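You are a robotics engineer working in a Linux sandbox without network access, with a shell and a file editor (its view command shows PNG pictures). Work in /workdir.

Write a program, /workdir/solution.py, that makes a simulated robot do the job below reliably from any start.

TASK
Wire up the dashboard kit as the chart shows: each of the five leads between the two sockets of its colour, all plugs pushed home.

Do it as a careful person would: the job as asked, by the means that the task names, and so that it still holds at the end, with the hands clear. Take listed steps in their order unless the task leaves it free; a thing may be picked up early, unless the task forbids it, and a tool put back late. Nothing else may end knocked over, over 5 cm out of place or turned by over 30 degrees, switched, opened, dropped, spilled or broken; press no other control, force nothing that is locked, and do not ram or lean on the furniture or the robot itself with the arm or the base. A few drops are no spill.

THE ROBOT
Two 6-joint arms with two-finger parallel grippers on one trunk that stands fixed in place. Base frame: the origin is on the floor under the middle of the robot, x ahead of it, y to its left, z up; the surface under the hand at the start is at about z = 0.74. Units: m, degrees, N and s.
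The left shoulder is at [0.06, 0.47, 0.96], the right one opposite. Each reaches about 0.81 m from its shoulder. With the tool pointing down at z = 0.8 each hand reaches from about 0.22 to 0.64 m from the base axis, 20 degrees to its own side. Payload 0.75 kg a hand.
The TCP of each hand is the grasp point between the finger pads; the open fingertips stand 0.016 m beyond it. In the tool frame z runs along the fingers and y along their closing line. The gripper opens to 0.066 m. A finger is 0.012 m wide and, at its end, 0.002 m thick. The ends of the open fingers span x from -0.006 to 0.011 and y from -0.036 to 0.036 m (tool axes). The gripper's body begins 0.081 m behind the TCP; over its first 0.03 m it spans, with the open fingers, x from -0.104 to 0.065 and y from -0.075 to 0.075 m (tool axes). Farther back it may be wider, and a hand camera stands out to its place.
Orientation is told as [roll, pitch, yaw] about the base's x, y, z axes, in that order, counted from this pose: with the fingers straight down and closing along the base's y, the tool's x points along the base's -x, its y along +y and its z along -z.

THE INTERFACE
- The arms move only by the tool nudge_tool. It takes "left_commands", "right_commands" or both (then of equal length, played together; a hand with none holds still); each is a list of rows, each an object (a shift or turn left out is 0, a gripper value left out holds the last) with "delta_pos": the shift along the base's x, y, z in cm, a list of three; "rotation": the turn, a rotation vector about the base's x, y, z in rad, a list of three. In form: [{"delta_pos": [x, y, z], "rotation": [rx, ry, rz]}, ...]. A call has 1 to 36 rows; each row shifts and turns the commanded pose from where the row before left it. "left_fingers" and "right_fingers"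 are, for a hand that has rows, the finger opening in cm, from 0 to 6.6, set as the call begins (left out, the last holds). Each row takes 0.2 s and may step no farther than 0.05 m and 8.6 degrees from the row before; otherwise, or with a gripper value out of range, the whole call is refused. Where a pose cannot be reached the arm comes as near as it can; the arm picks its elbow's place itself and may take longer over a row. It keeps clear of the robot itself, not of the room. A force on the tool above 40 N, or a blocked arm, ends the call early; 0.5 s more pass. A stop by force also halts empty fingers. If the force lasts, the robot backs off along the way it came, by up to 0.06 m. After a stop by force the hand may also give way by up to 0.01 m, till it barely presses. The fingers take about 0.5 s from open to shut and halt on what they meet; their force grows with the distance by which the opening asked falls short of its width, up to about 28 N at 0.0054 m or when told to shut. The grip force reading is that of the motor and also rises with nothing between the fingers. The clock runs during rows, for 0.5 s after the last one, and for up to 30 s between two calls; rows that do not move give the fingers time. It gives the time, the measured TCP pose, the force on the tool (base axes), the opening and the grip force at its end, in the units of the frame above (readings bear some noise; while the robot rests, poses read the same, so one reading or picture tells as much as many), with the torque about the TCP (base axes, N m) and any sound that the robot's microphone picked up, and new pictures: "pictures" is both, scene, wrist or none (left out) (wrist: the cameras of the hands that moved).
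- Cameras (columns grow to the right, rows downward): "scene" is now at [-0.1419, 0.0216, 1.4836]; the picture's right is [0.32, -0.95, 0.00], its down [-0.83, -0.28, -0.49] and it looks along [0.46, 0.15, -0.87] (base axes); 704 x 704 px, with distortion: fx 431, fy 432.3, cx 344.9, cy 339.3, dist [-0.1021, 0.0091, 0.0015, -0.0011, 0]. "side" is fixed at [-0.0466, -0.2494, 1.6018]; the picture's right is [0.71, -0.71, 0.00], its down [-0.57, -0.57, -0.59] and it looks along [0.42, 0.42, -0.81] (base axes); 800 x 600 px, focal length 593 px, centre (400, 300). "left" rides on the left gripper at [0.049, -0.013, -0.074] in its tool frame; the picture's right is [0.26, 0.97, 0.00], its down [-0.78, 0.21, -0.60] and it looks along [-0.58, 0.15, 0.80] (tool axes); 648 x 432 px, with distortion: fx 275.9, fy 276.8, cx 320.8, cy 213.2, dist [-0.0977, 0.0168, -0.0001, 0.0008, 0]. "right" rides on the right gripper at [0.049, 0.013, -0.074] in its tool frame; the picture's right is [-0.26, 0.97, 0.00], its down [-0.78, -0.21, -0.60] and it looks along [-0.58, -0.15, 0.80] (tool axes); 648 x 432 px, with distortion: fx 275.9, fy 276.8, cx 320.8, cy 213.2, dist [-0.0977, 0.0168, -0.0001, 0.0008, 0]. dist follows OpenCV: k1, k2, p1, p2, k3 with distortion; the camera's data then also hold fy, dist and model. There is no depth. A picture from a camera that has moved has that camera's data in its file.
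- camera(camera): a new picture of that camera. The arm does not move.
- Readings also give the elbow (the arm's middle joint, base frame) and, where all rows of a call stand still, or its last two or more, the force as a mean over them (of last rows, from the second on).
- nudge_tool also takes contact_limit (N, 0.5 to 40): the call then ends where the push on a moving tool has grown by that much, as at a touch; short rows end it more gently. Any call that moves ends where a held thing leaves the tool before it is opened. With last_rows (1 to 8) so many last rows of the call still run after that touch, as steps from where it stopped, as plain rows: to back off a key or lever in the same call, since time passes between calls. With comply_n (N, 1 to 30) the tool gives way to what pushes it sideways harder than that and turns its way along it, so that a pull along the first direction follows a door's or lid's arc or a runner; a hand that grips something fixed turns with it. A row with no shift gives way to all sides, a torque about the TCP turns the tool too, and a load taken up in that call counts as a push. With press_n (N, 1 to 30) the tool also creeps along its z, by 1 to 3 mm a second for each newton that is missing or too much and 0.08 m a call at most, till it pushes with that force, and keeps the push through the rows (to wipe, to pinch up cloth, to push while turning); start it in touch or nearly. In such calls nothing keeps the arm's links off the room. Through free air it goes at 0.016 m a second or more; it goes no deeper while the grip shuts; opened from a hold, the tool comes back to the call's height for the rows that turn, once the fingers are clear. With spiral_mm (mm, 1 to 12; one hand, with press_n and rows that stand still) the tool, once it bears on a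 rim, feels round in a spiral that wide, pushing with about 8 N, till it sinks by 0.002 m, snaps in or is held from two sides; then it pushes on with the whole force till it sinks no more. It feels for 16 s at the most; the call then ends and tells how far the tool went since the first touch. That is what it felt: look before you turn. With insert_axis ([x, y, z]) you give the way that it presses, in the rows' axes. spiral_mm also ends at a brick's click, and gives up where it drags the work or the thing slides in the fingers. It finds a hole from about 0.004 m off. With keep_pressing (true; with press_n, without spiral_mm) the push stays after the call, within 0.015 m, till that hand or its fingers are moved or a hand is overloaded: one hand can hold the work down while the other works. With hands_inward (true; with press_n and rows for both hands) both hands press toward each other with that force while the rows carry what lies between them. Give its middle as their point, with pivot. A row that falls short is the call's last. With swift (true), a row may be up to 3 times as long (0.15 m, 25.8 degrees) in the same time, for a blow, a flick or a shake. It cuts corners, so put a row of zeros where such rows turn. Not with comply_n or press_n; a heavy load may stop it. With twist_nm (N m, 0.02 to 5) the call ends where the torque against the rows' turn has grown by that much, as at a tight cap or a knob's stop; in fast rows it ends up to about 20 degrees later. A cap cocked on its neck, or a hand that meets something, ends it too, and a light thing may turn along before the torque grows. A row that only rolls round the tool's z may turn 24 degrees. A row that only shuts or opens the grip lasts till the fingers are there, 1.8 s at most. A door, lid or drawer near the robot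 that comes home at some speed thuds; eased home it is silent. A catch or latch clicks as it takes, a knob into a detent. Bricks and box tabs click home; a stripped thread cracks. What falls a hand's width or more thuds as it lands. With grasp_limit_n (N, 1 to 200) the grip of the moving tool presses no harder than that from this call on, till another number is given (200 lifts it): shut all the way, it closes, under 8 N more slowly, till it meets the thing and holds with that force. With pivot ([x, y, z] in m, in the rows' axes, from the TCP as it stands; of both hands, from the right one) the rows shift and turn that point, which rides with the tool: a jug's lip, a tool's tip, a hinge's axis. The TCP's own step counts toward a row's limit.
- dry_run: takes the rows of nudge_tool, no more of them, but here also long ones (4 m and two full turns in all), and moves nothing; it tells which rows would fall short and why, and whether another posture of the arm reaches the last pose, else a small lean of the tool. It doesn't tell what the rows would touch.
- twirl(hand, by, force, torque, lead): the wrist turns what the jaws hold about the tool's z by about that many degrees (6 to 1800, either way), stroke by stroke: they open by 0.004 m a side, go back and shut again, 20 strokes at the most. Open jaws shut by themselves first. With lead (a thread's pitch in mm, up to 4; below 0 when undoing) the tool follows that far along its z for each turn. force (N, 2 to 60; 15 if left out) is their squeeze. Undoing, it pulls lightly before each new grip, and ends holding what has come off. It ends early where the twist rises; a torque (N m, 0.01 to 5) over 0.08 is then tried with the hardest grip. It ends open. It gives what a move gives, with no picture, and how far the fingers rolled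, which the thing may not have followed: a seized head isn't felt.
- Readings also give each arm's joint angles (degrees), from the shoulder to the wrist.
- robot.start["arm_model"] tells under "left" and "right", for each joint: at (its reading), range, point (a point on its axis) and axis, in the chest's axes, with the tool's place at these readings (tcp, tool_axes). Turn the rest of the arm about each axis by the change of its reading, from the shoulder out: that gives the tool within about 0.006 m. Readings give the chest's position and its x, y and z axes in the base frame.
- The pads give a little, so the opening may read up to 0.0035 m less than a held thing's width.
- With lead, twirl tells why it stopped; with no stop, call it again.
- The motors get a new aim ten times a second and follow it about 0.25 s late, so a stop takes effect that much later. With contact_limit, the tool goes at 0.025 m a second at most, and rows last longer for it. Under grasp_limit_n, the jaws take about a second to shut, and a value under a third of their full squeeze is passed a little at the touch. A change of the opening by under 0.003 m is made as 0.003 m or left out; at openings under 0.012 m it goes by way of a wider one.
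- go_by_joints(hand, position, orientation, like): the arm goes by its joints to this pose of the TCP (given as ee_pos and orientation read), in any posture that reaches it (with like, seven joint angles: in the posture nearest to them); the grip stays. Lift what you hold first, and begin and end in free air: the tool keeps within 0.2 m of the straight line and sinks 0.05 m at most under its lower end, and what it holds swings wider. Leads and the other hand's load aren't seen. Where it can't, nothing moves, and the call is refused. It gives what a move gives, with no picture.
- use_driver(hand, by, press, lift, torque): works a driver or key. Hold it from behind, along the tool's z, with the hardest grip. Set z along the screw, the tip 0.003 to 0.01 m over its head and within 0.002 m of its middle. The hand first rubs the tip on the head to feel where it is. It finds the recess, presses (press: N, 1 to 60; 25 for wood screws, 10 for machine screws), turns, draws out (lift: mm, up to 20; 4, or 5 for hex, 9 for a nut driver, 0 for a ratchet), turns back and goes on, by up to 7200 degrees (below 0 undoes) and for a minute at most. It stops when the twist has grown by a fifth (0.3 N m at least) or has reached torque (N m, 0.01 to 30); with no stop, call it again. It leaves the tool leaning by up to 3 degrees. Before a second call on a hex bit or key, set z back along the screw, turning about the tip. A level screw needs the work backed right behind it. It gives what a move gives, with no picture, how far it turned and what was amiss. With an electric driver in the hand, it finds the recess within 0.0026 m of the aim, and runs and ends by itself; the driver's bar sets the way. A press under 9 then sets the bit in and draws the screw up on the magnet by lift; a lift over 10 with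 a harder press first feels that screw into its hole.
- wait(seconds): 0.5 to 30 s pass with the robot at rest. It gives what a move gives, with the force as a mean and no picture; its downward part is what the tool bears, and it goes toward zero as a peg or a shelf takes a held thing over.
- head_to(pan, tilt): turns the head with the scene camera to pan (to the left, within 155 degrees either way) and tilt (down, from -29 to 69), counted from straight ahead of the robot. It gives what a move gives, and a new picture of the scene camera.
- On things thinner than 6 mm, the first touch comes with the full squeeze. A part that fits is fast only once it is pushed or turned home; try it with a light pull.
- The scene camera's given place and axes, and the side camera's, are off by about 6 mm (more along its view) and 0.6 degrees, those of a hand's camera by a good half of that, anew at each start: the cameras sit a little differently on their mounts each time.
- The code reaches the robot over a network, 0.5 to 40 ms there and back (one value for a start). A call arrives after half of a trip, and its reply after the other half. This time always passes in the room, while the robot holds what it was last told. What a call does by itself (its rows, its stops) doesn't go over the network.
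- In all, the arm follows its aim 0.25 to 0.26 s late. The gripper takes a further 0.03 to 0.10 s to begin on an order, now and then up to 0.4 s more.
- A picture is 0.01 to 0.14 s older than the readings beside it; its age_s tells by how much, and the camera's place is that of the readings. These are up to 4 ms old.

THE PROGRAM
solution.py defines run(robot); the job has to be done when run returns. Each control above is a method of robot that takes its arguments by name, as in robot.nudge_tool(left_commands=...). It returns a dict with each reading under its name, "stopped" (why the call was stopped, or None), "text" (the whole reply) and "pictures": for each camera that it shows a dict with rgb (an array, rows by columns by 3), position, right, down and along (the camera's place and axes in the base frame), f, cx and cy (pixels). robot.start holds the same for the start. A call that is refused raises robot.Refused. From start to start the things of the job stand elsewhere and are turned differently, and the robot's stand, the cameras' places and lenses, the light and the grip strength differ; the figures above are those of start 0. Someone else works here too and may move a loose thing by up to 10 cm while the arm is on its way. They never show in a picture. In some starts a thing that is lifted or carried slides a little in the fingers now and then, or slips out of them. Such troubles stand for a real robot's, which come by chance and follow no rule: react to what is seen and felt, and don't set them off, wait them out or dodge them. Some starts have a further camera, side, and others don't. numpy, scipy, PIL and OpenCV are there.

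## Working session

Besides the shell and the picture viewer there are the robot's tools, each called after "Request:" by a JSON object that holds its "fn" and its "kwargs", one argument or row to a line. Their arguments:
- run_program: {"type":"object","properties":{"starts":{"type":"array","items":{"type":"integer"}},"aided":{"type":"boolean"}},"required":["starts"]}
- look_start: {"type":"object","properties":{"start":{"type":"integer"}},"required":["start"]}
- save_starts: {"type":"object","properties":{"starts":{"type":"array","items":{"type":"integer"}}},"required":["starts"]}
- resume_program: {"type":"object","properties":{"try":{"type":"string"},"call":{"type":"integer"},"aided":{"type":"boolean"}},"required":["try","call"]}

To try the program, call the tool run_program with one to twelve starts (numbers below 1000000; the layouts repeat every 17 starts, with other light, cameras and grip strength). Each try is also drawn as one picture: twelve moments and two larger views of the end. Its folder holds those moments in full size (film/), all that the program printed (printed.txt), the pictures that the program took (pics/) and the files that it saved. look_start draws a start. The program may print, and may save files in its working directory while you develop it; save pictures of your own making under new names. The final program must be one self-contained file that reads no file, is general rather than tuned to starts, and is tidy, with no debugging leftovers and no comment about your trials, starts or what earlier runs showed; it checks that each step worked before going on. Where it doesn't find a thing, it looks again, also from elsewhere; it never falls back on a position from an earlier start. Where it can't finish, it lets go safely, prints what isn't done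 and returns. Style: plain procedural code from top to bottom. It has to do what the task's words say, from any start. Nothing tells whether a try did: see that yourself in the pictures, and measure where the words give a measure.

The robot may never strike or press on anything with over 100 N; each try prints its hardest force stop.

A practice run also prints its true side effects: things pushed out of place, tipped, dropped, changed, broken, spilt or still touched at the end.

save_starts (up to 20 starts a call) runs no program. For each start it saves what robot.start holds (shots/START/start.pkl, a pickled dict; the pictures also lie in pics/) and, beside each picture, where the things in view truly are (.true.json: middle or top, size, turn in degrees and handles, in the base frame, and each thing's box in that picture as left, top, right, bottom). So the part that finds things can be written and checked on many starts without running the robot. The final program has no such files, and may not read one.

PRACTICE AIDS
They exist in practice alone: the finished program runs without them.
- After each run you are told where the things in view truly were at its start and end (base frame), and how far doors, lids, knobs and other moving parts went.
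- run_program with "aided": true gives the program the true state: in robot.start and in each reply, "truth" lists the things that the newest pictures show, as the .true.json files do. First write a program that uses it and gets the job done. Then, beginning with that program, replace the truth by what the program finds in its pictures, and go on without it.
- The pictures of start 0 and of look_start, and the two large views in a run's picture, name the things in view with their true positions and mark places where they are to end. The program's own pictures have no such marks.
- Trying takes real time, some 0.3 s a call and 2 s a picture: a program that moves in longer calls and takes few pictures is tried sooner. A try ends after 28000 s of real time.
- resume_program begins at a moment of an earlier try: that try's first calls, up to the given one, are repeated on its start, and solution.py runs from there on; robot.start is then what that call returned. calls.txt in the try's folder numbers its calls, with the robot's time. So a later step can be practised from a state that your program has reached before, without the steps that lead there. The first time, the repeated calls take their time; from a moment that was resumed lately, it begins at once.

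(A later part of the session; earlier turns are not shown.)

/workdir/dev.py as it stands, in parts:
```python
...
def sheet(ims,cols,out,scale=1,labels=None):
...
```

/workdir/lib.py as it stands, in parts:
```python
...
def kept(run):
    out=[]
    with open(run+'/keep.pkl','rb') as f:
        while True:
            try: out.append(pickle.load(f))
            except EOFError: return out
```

View /workdir/tmp/k.png

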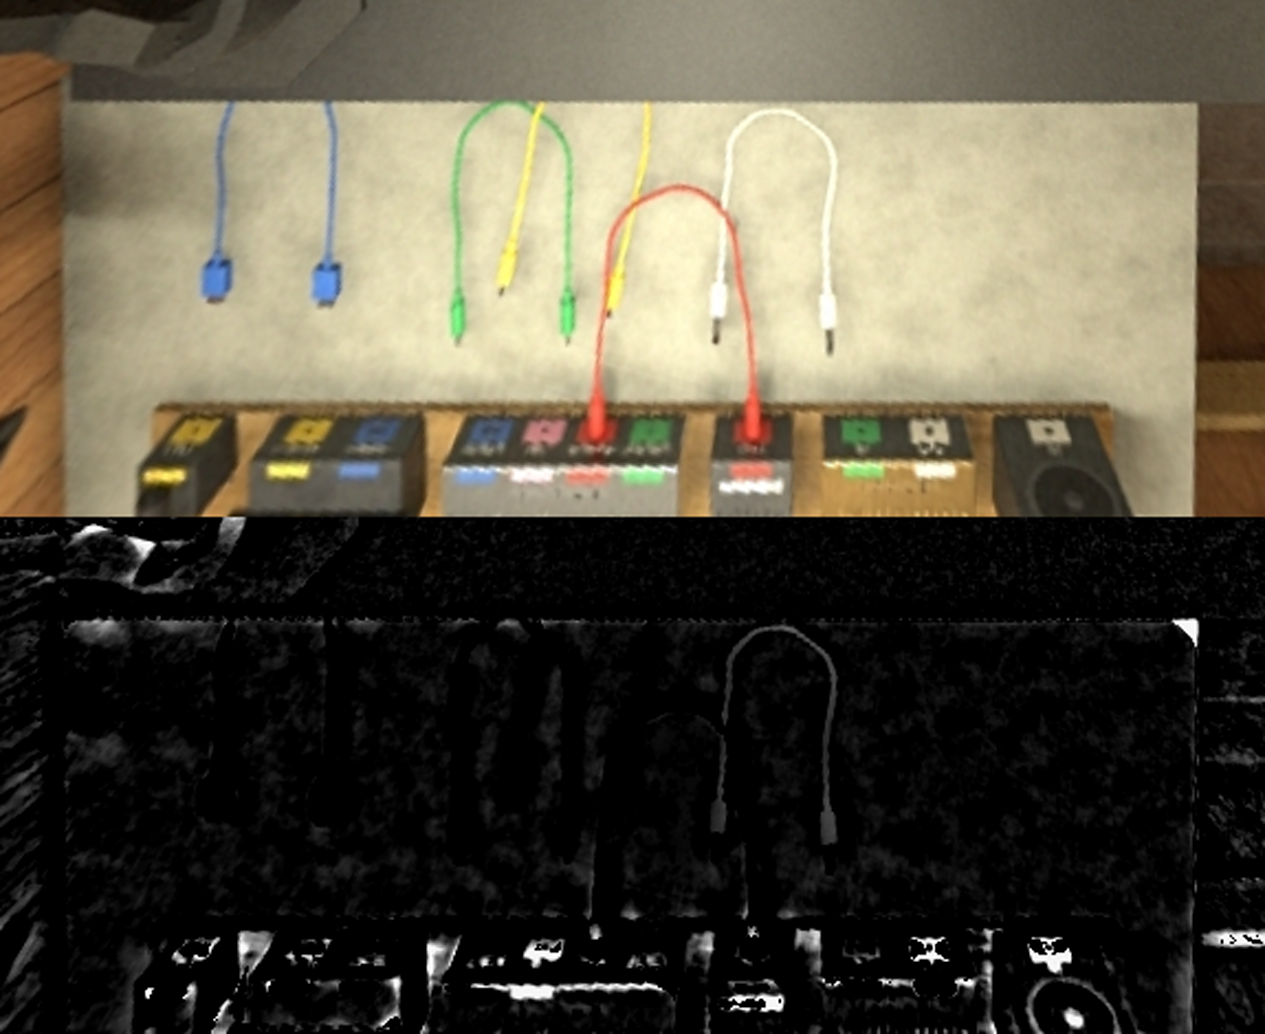

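Request:
{"fn": "save_starts", "kwargs": {
  "starts": [200,201,202,203,204,205,206,207,208,209,210,211,212,213,214,215,216,217,218,219]
}}

```text
shots/200: start.pkl, pics/000_scene.true.json, pics/000_right.true.json, pics/000_left.true.json, pics/000_side.true.json
shots/201: start.pkl, pics/000_scene.true.json, pics/000_right.true.json, pics/000_left.true.json, pics/000_side.true.json
shots/202: start.pkl, pics/000_scene.true.json, pics/000_right.true.json, pics/000_left.true.json, pics/000_side.true.json
shots/203: start.pkl, pics/000_scene.true.json, pics/000_right.true.json, pics/000_left.true.json, pics/000_side.true.json
shots/204: start.pkl, pics/000_scene.true.json, pics/000_right.true.json, pics/000_left.true.json, pics/000_side.true.json
shots/205: start.pkl, pics/000_scene.true.json, pics/000_right.true.json, pics/000_left.true.json, pics/000_side.true.json
shots/206: start.pkl, pics/000_scene.true.json, pics/000_right.true.json, pics/000_left.true.json, pics/000_side.true.json
shots/207: start.pkl, pics/000_scene.true.json, pics/000_right.true.json, pics/000_left.true.json, pics/000_side.true.json
shots/208: start.pkl, pics/000_scene.true.json, pics/000_right.true.json, pics/000_left.true.json, pics/000_side.true.json
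shots/209: start.pkl, pics/000_scene.true.json, pics/000_right.true.json, pics/000_left.true.json, pics/000_side.true.json
shots/210: start.pkl, pics/000_scene.true.json, pics/000_right.true.json, pics/000_left.true.json, pics/000_side.true.json
shots/211: start.pkl, pics/000_scene.true.json, pics/000_right.true.json, pics/000_left.true.json, pics/000_side.true.json
shots/212: start.pkl, pics/000_scene.true.json, pics/000_right.true.json, pics/000_left.true.json, pics/000_side.true.json
shots/213: start.pkl, pics/000_scene.true.json, pics/000_right.true.json, pics/000_left.true.json, pics/000_side.true.json
shots/214: start.pkl, pics/000_scene.true.json, pics/000_right.true.json, pics/000_left.true.json, pics/000_side.true.json
shots/215: start.pkl, pics/000_scene.true.json, pics/000_right.true.json, pics/000_left.true.json, pics/000_side.true.json
shots/216: start.pkl, pics/000_scene.true.json, pics/000_right.true.json, pics/000_left.true.json, pics/000_side.true.json
shots/217: start.pkl, pics/000_scene.true.json, pics/000_right.true.json, pics/000_left.true.json, pics/000_side.true.json
shots/218: start.pkl, pics/000_scene.true.json, pics/000_right.true.json, pics/000_left.true.json, pics/000_side.true.json
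shots/219: start.pkl, pics/000_scene.true.json, pics/000_right.true.json, pics/000_left.true.json, pics/000_side.true.json
```

```bash
cd /workdir && cat > tmp/calls.py <<'EOF'
from lib import *
run,a,b=sys.argv[1],int(sys.argv[2]),int(sys.argv[3])
for name,n,k in kept(run):
    if name=='call' and a<=n<=b:
        r=k['reply'];h='left' if 'left_commands' in k['args'] or k['args'].get('hand')=='left' else 'right' if 'right_commands' in k['args'] or k['args'].get('hand')=='right' else None
        if h: print(n,k['call'][:5],h[0],len(k['args'].get(h+'_commands',[])),np.array(r[h+'_ee_pos'])*1000,np.array(r[h+'_orientation']).round(),np.array(r[h+'_joint angles']).round(),np.array(r[h+'_wrist_force']).round(),r[h+'_finger_gap'],(r['stopped'] or '')[:90])
        else: print(n,k['call'],k['args'])
EOF
./py tmp/calls.py runs/013_start108 121 156; ./py tmp/calls.py runs/013_start108 190 200; grep "STOP" runs/013_start108/out.txt | cut -c1-140
```

```text
121 head_to {'pan': 15, 'tilt': 50}
122 nudge r 10 [ 225.8 -327.1  831.5] [  1. -20. -62.] [ 57.   0.   0. 143. -24.  48. 137.] [-0.  1.  3.] 0.0224 
123 camera {'camera': 'right'}
124 nudge r 12 [ 326.7 -379.6  982.4] [  1. -10.   0.] [ 21. -19.   0. 125.  -3.  64.  22.] [-5. -1. -3.] 0.0224 
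125 head_to {'pan': 15, 'tilt': 50}
126 nudge r 10 [ 224.2 -325.1  823.3] [ -1. -22. -61.] [ 58.   4.   0. 142. -24.  49. 138.] [-1. -2.  4.] 0.0224 
127 camera {'camera': 'right'}
128 nudge r 12 [ 326.1 -380.8  982.2] [  1. -10.  -0.] [ 20. -19.   0. 126.  -3.  63.  21.] [-6. -2. -3.] 0.0224 
129 head_to {'pan': 15, 'tilt': 50}
130 nudge r 7 [ 205.  -345.8  823. ] [ -3.  -9. -22.] [ 51.  -8.   0. 153. -17.  36.  86.] [0. 1. 4.] 0.0224 
131 camera {'camera': 'right'}
132 nudge r 4 [ 204.3 -345.3  820.4] [ -3.  -9. -21.] [ 51.  -8.   0. 153. -17.  36.  87.] [2. 1. 5.] 0.0224 
133 nudge r 5 [ 204.2 -345.4  820.2] [ -3.  -9. -21.] [ 51.  -8.   0. 153. -17.  36.  87.] [ 1. -0.  4.] 0.0224 
134 camera {'camera': 'right'}
135 nudge r 4 [ 221.9 -332.3  818.3] [  1. -12. -23.] [ 51.  -6.   0. 152. -22.  31.  93.] [-2. -4.  2.] 0.0224 
136 nudge r 5 [ 216.6 -334.8  804.6] [ -1. -12. -22.] [ 52.  -2.   0. 153. -24.  29.  95.] [1. 1. 4.] 0.0224 
137 nudge r 3 [ 215.9 -328.3  814.8] [  1. -11. -22.] [ 52.  -5.   0. 152. -20.  31.  91.] [ 1.  0. -5.] 0.0224 
138 nudge r 5 [ 211.6 -330.3  810.8] [  0. -11. -22.] [ 53.  -4.   0. 153. -21.  30.  92.] [1. 1. 4.] 0.0224 
139 nudge r 3 [ 215.1 -327.4  820.2] [  0. -11. -22.] [ 52.  -6.   0. 152. -19.  32.  90.] [ 0.  0. -6.] 0.0224 
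140 nudge r 5 [ 212.1 -331.   810.5] [ -0. -11. -22.] [ 52.  -4.   0. 153. -21.  30.  92.] [1. 0. 4.] 0.0224 
141 nudge r 5 [ 211.9 -330.9  809.6] [ -0. -11. -22.] [ 52.  -4.   0. 153. -21.  30.  92.] [1. 1. 4.] 0.0224 
142 nudge r 3 [ 211.8 -331.   809.4] [ -0. -11. -22.] [ 52.  -4.   0. 153. -21.  30.  92.] [1. 1. 3.] 0.0 
143 nudge r 3 [ 211.7 -331.   809.2] [  0. -11. -22.] [ 52.  -4.   0. 153. -21.  30.  92.] [0. 0. 4.] 0.024 
144 nudge r 8 [ 215.9 -327.4  911.1] [  0. -12. -22.] [ 53. -23.   0. 144. -13.  57.  82.] [ 1. -0. -5.] 0.024 
145 nudge r 7 [ 333.7 -388.2 1056.7] [ -0. -10.  -0.] [ 19. -20.   0. 112.  -4.  79.  20.] [-4. -1. -4.] 0.024 
146 nudge r 6 [ 339.4 -398.5 1162.4] [ -0. -11.  -1.] [ 17. -17.   0.  89.  -4.  98.  17.] [-5. -1. -5.] 0.0301 
147 go_by r 0 [ 329.9 -381.3  970.3] [ -0. -10.  -0.] [ 21. -17.   0. 126.  -4.  62.  22.] [ 1. -0.  2.] 0.0301 
148 head_to {'pan': 15, 'tilt': 50}
149 nudge l 11 [264.3 625.5 866.4] [  4. -15.  48.] [-31. -12.   0. 146. -14.  34.  29.] [-2. -4. -1.] 0.0234 stopped in row 11 (left hand): the force on the tool passed its limit at 44 N (the reading
150 nudge l 9 [322.6 560.3 956.7] [  1. -11.   1.] [-21. -18.   0. 130.   3.  58. -21.] [-4. -1. -2.] 0.0234 
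151 head_to {'pan': 15, 'tilt': 50}
152 nudge l 14 [271.6 612.4 878.1] [ -1. -19. -58.] [ -48.   -3.    0.  134.   21.   58. -119.] [-1. -1.  1.] 0.0234 stopped in row 10 (left hand): the arm was blocked (forearm on something outside); the com
153 nudge l 10 [266.  611.8 873.7] [ -1. -19. -59.] [ -48.   -3.    0.  135.   21.   57. -120.] [-2. -3. -1.] 0.0234 stopped in row 2 (left hand): the arm was blocked; the commanded pose is now the measured 
154 nudge l 3 [266.1 612.  886.9] [ -2. -19. -59.] [ -48.   -5.    0.  134.   20.   60. -119.] [0. 0. 3.] 0.0302 stopped in row 3 (left hand): the arm was blocked; the commanded pose is now the measured 
155 head_to {'pan': 15, 'tilt': 50}
156 nudge l 10 [413.7 338.3 805.6] [  3. -17.  -6.] [ 25.  16.   0. 126. -20.  24.  36.] [-5.  2.  1.] 0.0213 
190 nudge l 3 [481.8 -28.8 781.8] [-12. -19.   1.] [52. 62.  0. 44. -9. 53. 55.] [-11.  11.   5.] 0.0104 
191 camera {'camera': 'left'}
192 nudge l 3 [484.8 -28.5 781. ] [-12. -19.   1.] [52. 62.  0. 43. -9. 53. 55.] [-8. 10.  1.] 0.0224 
193 nudge l 5 [480.9 -31.6 825.3] [-12. -20.   0.] [52. 59.  0. 42. -9. 58. 54.] [ 1. -2. -3.] 0.0224 
194 nudge l 17 [320.8 555.1 949.6] [ 0. -7. -1.] [-20. -16.   0. 129.   3.  60. -22.] [-1.  0. -4.] 0.0224 
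195 nudge r 13 [462.4 -51.5 789.7] [ -2. -13.   1.] [ 50.  53.   0.  58. -12.  63.  54.] [2. 4. 1.] 0.0283 stopped in row 13 (right hand): the force on the tool passed its limit at 54 N (the readin
196 camera {'camera': 'right'}
197 nudge r 13 [ 337.9 -387.1 1010.2] [  0. -10.  -0.] [ 18. -18.   0. 119.  -3.  70.  20.] [6. 2. 1.] 0.0282 
198 nudge r 4 [ 342.4 -397.4 1069.7] [ 1. -9. -1.] [ 16. -19.   0. 108.  -2.  82.  16.] [-1.  0. -5.] 0.0312 
199 go_by r 0 [ 330.1 -381.3  972.3] [ -0. -10.  -0.] [ 21. -17.   0. 126.  -4.  62.  22.] [ 1. -1.  3.] 0.0312 
200 head_to {'pan': 15, 'tilt': 50}
149 STOP stopped in row 11 (left hand): the force on the tool passed its limit at 44 N (the readings are from after the stop); the commanded
152 STOP stopped in row 10 (left hand): the arm was blocked (forearm on something outside); the commanded pose is now the measured one
153 STOP stopped in row 2 (left hand): the arm was blocked; the commanded pose is now the measured one
154 STOP stopped in row 3 (left hand): the arm was blocked; the commanded pose is now the measured one
195 STOP stopped in row 13 (right hand): the force on the tool passed its limit at 54 N (the readings are from after the stop); the commande
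524 STOP stopped in row 12 (left hand): the force on the tool passed its limit at 45 N (the readings are from after the stop); the commanded
527 STOP stopped in row 13 (left hand): the force on the tool passed its limit at 58 N (the readings are from after the stop); the commanded
530 STOP stopped in row 12 (left hand): the force on the tool passed its limit at 49 N (the readings are from after the stop); the commanded
533 STOP stopped in row 11 (left hand): the force on the tool passed its limit at 48 N (the readings are from after the stop); the commanded
536 STOP stopped in row 12 (left hand): the force on the tool passed its limit at 54 N (the readings are from after the stop); the commanded
539 STOP stopped in row 11 (left hand): the force on the tool passed its limit at 52 N (the readings are from after the stop); the commanded
```

```bash
cd /workdir && grep -h "TEXT" runs/013*/out.txt | grep -v "heard: snap" | cut -c1-260 | head -20; sed -n 125,140p runs/013_start108/calls.txt | cut -c1-300; ls runs/013_start108 | grep -v "^v" ; awk '$1>=129 && $1<=147' runs/013_start108/out.txt | cut -c1-150
```

```text
130 TEXT right hand out of reach, approached as far as the arm can: row 7 (row 7: the arm would meet the robot's body; short by 0.007 m and 1.0 degrees)
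132 TEXT right hand out of reach, approached as far as the arm can: row 1 (row 1: the arm would meet the robot's body; short by 0.011 m and 1.0 degrees)
133 TEXT right hand out of reach, approached as far as the arm can: row 1 (row 1: the arm would meet the robot's body; short by 0.005 m and 1.0 degrees)
138 TEXT right hand out of reach, approached as far as the arm can: row 5 (row 5: the arm would meet the robot's body; short by 0.004 m and 0.0 degrees)
141 TEXT right hand out of reach, approached as far as the arm can: row 1 (row 1: the arm would meet the robot's body; short by 0.005 m and 0.0 degrees)
471 TEXT right hand out of reach, approached as far as the arm can: row 8 (row 8: the arm would meet the robot's body; short by 0.012 m and 3.0 degrees)
473 TEXT right hand out of reach, approached as far as the arm can: row 1 (row 1: the arm would meet the robot's body; short by 0.004 m and 2.0 degrees)
474 TEXT right hand out of reach, approached as far as the arm can: row 1 (row 1: the arm would meet the robot's body; short by 0.004 m and 1.0 degrees)
477 TEXT right hand out of reach, approached as far as the arm can: row 2 (row 2: the arm would meet the robot's body; short by 0.004 m and 1.0 degrees)
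479 TEXT right hand out of reach, approached as far as the arm can: row 5 (row 5: the arm would meet the robot's body; short by 0.005 m and 0.0 degrees)
481 TEXT right hand out of reach, approached as far as the arm can: row 5 (row 5: the arm would meet the robot's body; short by 0.003 m and 0.0 degrees)
482 TEXT right hand out of reach, approached as far as the arm can: row 1 (row 1: the arm would meet the robot's body; short by 0.005 m and 0.0 degrees)
491 TEXT right hand out of reach, approached as far as the arm can: row 9 (row 9: the arm would meet the robot's body; short by 0.022 m and 6.0 degrees)
498 TEXT right hand out of reach, approached as far as the arm can: row 8 (row 8: the arm would meet the robot's body; short by 0.003 m and 1.0 degrees)
505 TEXT right hand out of reach, approached as far as the arm can: row 7 (row 7: the arm would meet the robot's body; short by 0.026 m and 3.0 degrees)
508 TEXT right hand out of reach, approached as far as the arm can: row 1 (row 1: the arm would meet the robot's body; short by 0.005 m and 1.0 degrees)
516 TEXT right hand out of reach, approached as far as the arm can: row 1 (row 1: the arm would meet the robot's body; short by 0.004 m and 0.0 degrees)
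542 TEXT right hand out of reach, approached as far as the arm can: row 8 (row 8: the arm would meet the robot's body; short by 0.009 m and 2.0 degrees)
544 TEXT right hand out of reach, approached as far as the arm can: row 1 (row 1: the arm would meet the robot's body; short by 0.006 m and 1.0 degrees)
545 TEXT right hand out of reach, approached as far as the arm can: row 1 (row 1: the arm would meet the robot's body; short by 0.004 m and 1.0 degrees)
125 206.4 s head_to
126 210.3 s nudge_tool
127 210.3 s camera
128 213.4 s nudge_tool
129 214.5 s head_to
130 217.8 s nudge_tool
131 217.8 s camera
132 218.8 s nudge_tool
133 219.5 s nudge_tool
134 219.5 s camera
135 221.1 s nudge_tool
136 222.6 s nudge_tool
137 223.8 s nudge_tool
138 225.3 s nudge_tool
139 226.4 s nudge_tool
140 228.0 s nudge_tool
calls.txt
film
film.png
keep.pkl
out.txt
pics
printed.txt
solution.py
129 SURVEY ['white -265 -542 -60 (0.91)', 'white -297 -525 160 (0.51)']
129 MOVE white [-297.2 -525.2] [-250. -470.] right -40.0 2
130 TEXT right hand out of reach, approached as far as the arm can: row 7 (row 7: the arm would meet the robot's body; short by 0.007 m and 1.0 degree
130   go right [-290.9 -527.5   72.8] err [ -2.7   1.   -1.   -0.3 -15.8  11.5] [0.2 0.8 4. ]
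131   kit 0.00 [-0. -0.  0. -0. -0. -0.]
131   on table 0.05 [  0.   -3.6   6.2 -17.4  -1.2   2. ] 7.554542531426185
132 TEXT right hand out of reach, approached as far as the arm can: row 1 (row 1: the arm would meet the robot's body; short by 0.011 m and 1.0 degree
133 TEXT right hand out of reach, approached as far as the arm can: row 1 (row 1: the arm would meet the robot's body; short by 0.005 m and 1.0 degree
133   run_up err [ -2.8   1.   -0.8  -1.1 -15.3  46.7] [ -0.1  -1.9  -0.8   9.5  10.2 -35. ]
134   kit 0.00 [ 0.  0. -0. -0. -0. -0.]
134   on table 0.03 [-0.  -2.2 -4.7 -4.9 -3.3  1.3] 7.6403034472842215
136   run_up err [-1.4 -2.1 -0.9 11.2 -4.2 31.1] [  0.8  -0.9  -0.2   3.6  13.6 -35. ]
138 TEXT right hand out of reach, approached as far as the arm can: row 5 (row 5: the arm would meet the robot's body; short by 0.004 m and 0.0 degree
138   run_up err [-0.5 -1.3 -0.4  6.1  0.1 37.3] [  0.7  -0.9  -0.1   3.2  13.3 -35. ]
140   run_up err [-0.5 -1.2 -0.6  6.6 -0.6 37. ] [  0.7  -1.    0.1   2.6  13.5 -35. ]
141 TEXT right hand out of reach, approached as far as the arm can: row 1 (row 1: the arm would meet the robot's body; short by 0.005 m and 0.0 degree
141   down [-0.5 -1.2 -0.6  6.4 -0.5 52.1] [1.1 0.7 4.4]
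142   closed 0.0 [  13.7   -0.  -179.5   -3.9  -36.9   51.6]
144   go right [-289.7 -528.1  120.4] err [-0.4 -1.1 -0.4  9.3  2.4 52.5] [ 0.9 -0.2 -4.6]
144 RESULT False
145 NOTE parking by joints
```

Request:
{"fn": "save_starts", "kwargs": {
  "starts": [220,221,222,223,224,225,226,227,228,229,230,231,232,233,234,235,236,237,238,239]
}}

```text
shots/220: start.pkl, pics/000_scene.true.json, pics/000_right.true.json, pics/000_left.true.json, pics/000_side.true.json
shots/221: start.pkl, pics/000_scene.true.json, pics/000_right.true.json, pics/000_left.true.json, pics/000_side.true.json
shots/222: start.pkl, pics/000_scene.true.json, pics/000_right.true.json, pics/000_left.true.json, pics/000_side.true.json
shots/223: start.pkl, pics/000_scene.true.json, pics/000_right.true.json, pics/000_left.true.json, pics/000_side.true.json
shots/224: start.pkl, pics/000_scene.true.json, pics/000_right.true.json, pics/000_left.true.json, pics/000_side.true.json
shots/225: start.pkl, pics/000_scene.true.json, pics/000_right.true.json, pics/000_left.true.json, pics/000_side.true.json
shots/226: start.pkl, pics/000_scene.true.json, pics/000_right.true.json, pics/000_left.true.json, pics/000_side.true.json
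shots/227: start.pkl, pics/000_scene.true.json, pics/000_right.true.json, pics/000_left.true.json, pics/000_side.true.json
shots/228: start.pkl, pics/000_scene.true.json, pics/000_right.true.json, pics/000_left.true.json, pics/000_side.true.json
shots/229: start.pkl, pics/000_scene.true.json, pics/000_right.true.json, pics/000_left.true.json, pics/000_side.true.json
shots/230: start.pkl, pics/000_scene.true.json, pics/000_right.true.json, pics/000_left.true.json, pics/000_side.true.json
shots/231: start.pkl, pics/000_scene.true.json, pics/000_right.true.json, pics/000_left.true.json, pics/000_side.true.json
shots/232: start.pkl, pics/000_scene.true.json, pics/000_right.true.json, pics/000_left.true.json, pics/000_side.true.json
shots/233: start.pkl, pics/000_scene.true.json, pics/000_right.true.json, pics/000_left.true.json, pics/000_side.true.json
shots/234: start.pkl, pics/000_scene.true.json, pics/000_right.true.json, pics/000_left.true.json, pics/000_side.true.json
shots/235: start.pkl, pics/000_scene.true.json, pics/000_right.true.json, pics/000_left.true.json, pics/000_side.true.json
shots/236: start.pkl, pics/000_scene.true.json, pics/000_right.true.json, pics/000_left.true.json, pics/000_side.true.json
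shots/237: start.pkl, pics/000_scene.true.json, pics/000_right.true.json, pics/000_left.true.json, pics/000_side.true.json
shots/238: start.pkl, pics/000_scene.true.json, pics/000_right.true.json, pics/000_left.true.json, pics/000_side.true.json
shots/239: start.pkl, pics/000_scene.true.json, pics/000_right.true.json, pics/000_left.true.json, pics/000_side.true.json
```

Request:
{"fn": "save_starts", "kwargs": {
  "starts": [240,241,242,243,244,245,246,247,248,249,250,251,252,253,254,255,256,257,258,259]
}}

```text
shots/240: start.pkl, pics/000_scene.true.json, pics/000_right.true.json, pics/000_left.true.json, pics/000_side.true.json
shots/241: start.pkl, pics/000_scene.true.json, pics/000_right.true.json, pics/000_left.true.json, pics/000_side.true.json
shots/242: start.pkl, pics/000_scene.true.json, pics/000_right.true.json, pics/000_left.true.json, pics/000_side.true.json
shots/243: start.pkl, pics/000_scene.true.json, pics/000_right.true.json, pics/000_left.true.json, pics/000_side.true.json
shots/244: start.pkl, pics/000_scene.true.json, pics/000_right.true.json, pics/000_left.true.json, pics/000_side.true.json
shots/245: start.pkl, pics/000_scene.true.json, pics/000_right.true.json, pics/000_left.true.json, pics/000_side.true.json
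shots/246: start.pkl, pics/000_scene.true.json, pics/000_right.true.json, pics/000_left.true.json, pics/000_side.true.json
shots/247: start.pkl, pics/000_scene.true.json, pics/000_right.true.json, pics/000_left.true.json, pics/000_side.true.json
shots/248: start.pkl, pics/000_scene.true.json, pics/000_right.true.json, pics/000_left.true.json, pics/000_side.true.json
shots/249: start.pkl, pics/000_scene.true.json, pics/000_right.true.json, pics/000_left.true.json, pics/000_side.true.json
shots/250: start.pkl, pics/000_scene.true.json, pics/000_right.true.json, pics/000_left.true.json, pics/000_side.true.json
shots/251: start.pkl, pics/000_scene.true.json, pics/000_right.true.json, pics/000_left.true.json, pics/000_side.true.json
shots/252: start.pkl, pics/000_scene.true.json, pics/000_right.true.json, pics/000_left.true.json, pics/000_side.true.json
shots/253: start.pkl, pics/000_scene.true.json, pics/000_right.true.json, pics/000_left.true.json, pics/000_side.true.json
shots/254: start.pkl, pics/000_scene.true.json, pics/000_right.true.json, pics/000_left.true.json, pics/000_side.true.json
shots/255: start.pkl, pics/000_scene.true.json, pics/000_right.true.json, pics/000_left.true.json, pics/000_side.true.json
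shots/256: start.pkl, pics/000_scene.true.json, pics/000_right.true.json, pics/000_left.true.json, pics/000_side.true.json
shots/257: start.pkl, pics/000_scene.true.json, pics/000_right.true.json, pics/000_left.true.json, pics/000_side.true.json
shots/258: start.pkl, pics/000_scene.true.json, pics/000_right.true.json, pics/000_left.true.json, pics/000_side.true.json
shots/259: start.pkl, pics/000_scene.true.json, pics/000_right.true.json, pics/000_left.true.json, pics/000_side.true.json
```

```bash
cd /workdir && cat > tmp/sheet.py <<'EOF'
from lib import *
cam=sys.argv[1]
ss=[s for s in sorted(map(int,os.listdir('shots'))) if s>=200]
ims=[]
for s in ss:
    im=cv2.imread(f'shots/{s}/pics/000_{cam}.png')[:,:,::-1]
    if cam=='scene': im=im[40:440,100:640]
    ims.append(cv2.resize(im,(200,140),interpolation=cv2.INTER_AREA))
dev.sheet(ims,8,f'tmp/k_{cam}.png',labels=ss,scale=1)
EOF
./py tmp/sheet.py scene; ./py tmp/sheet.py right
```

```text
(no output)
```

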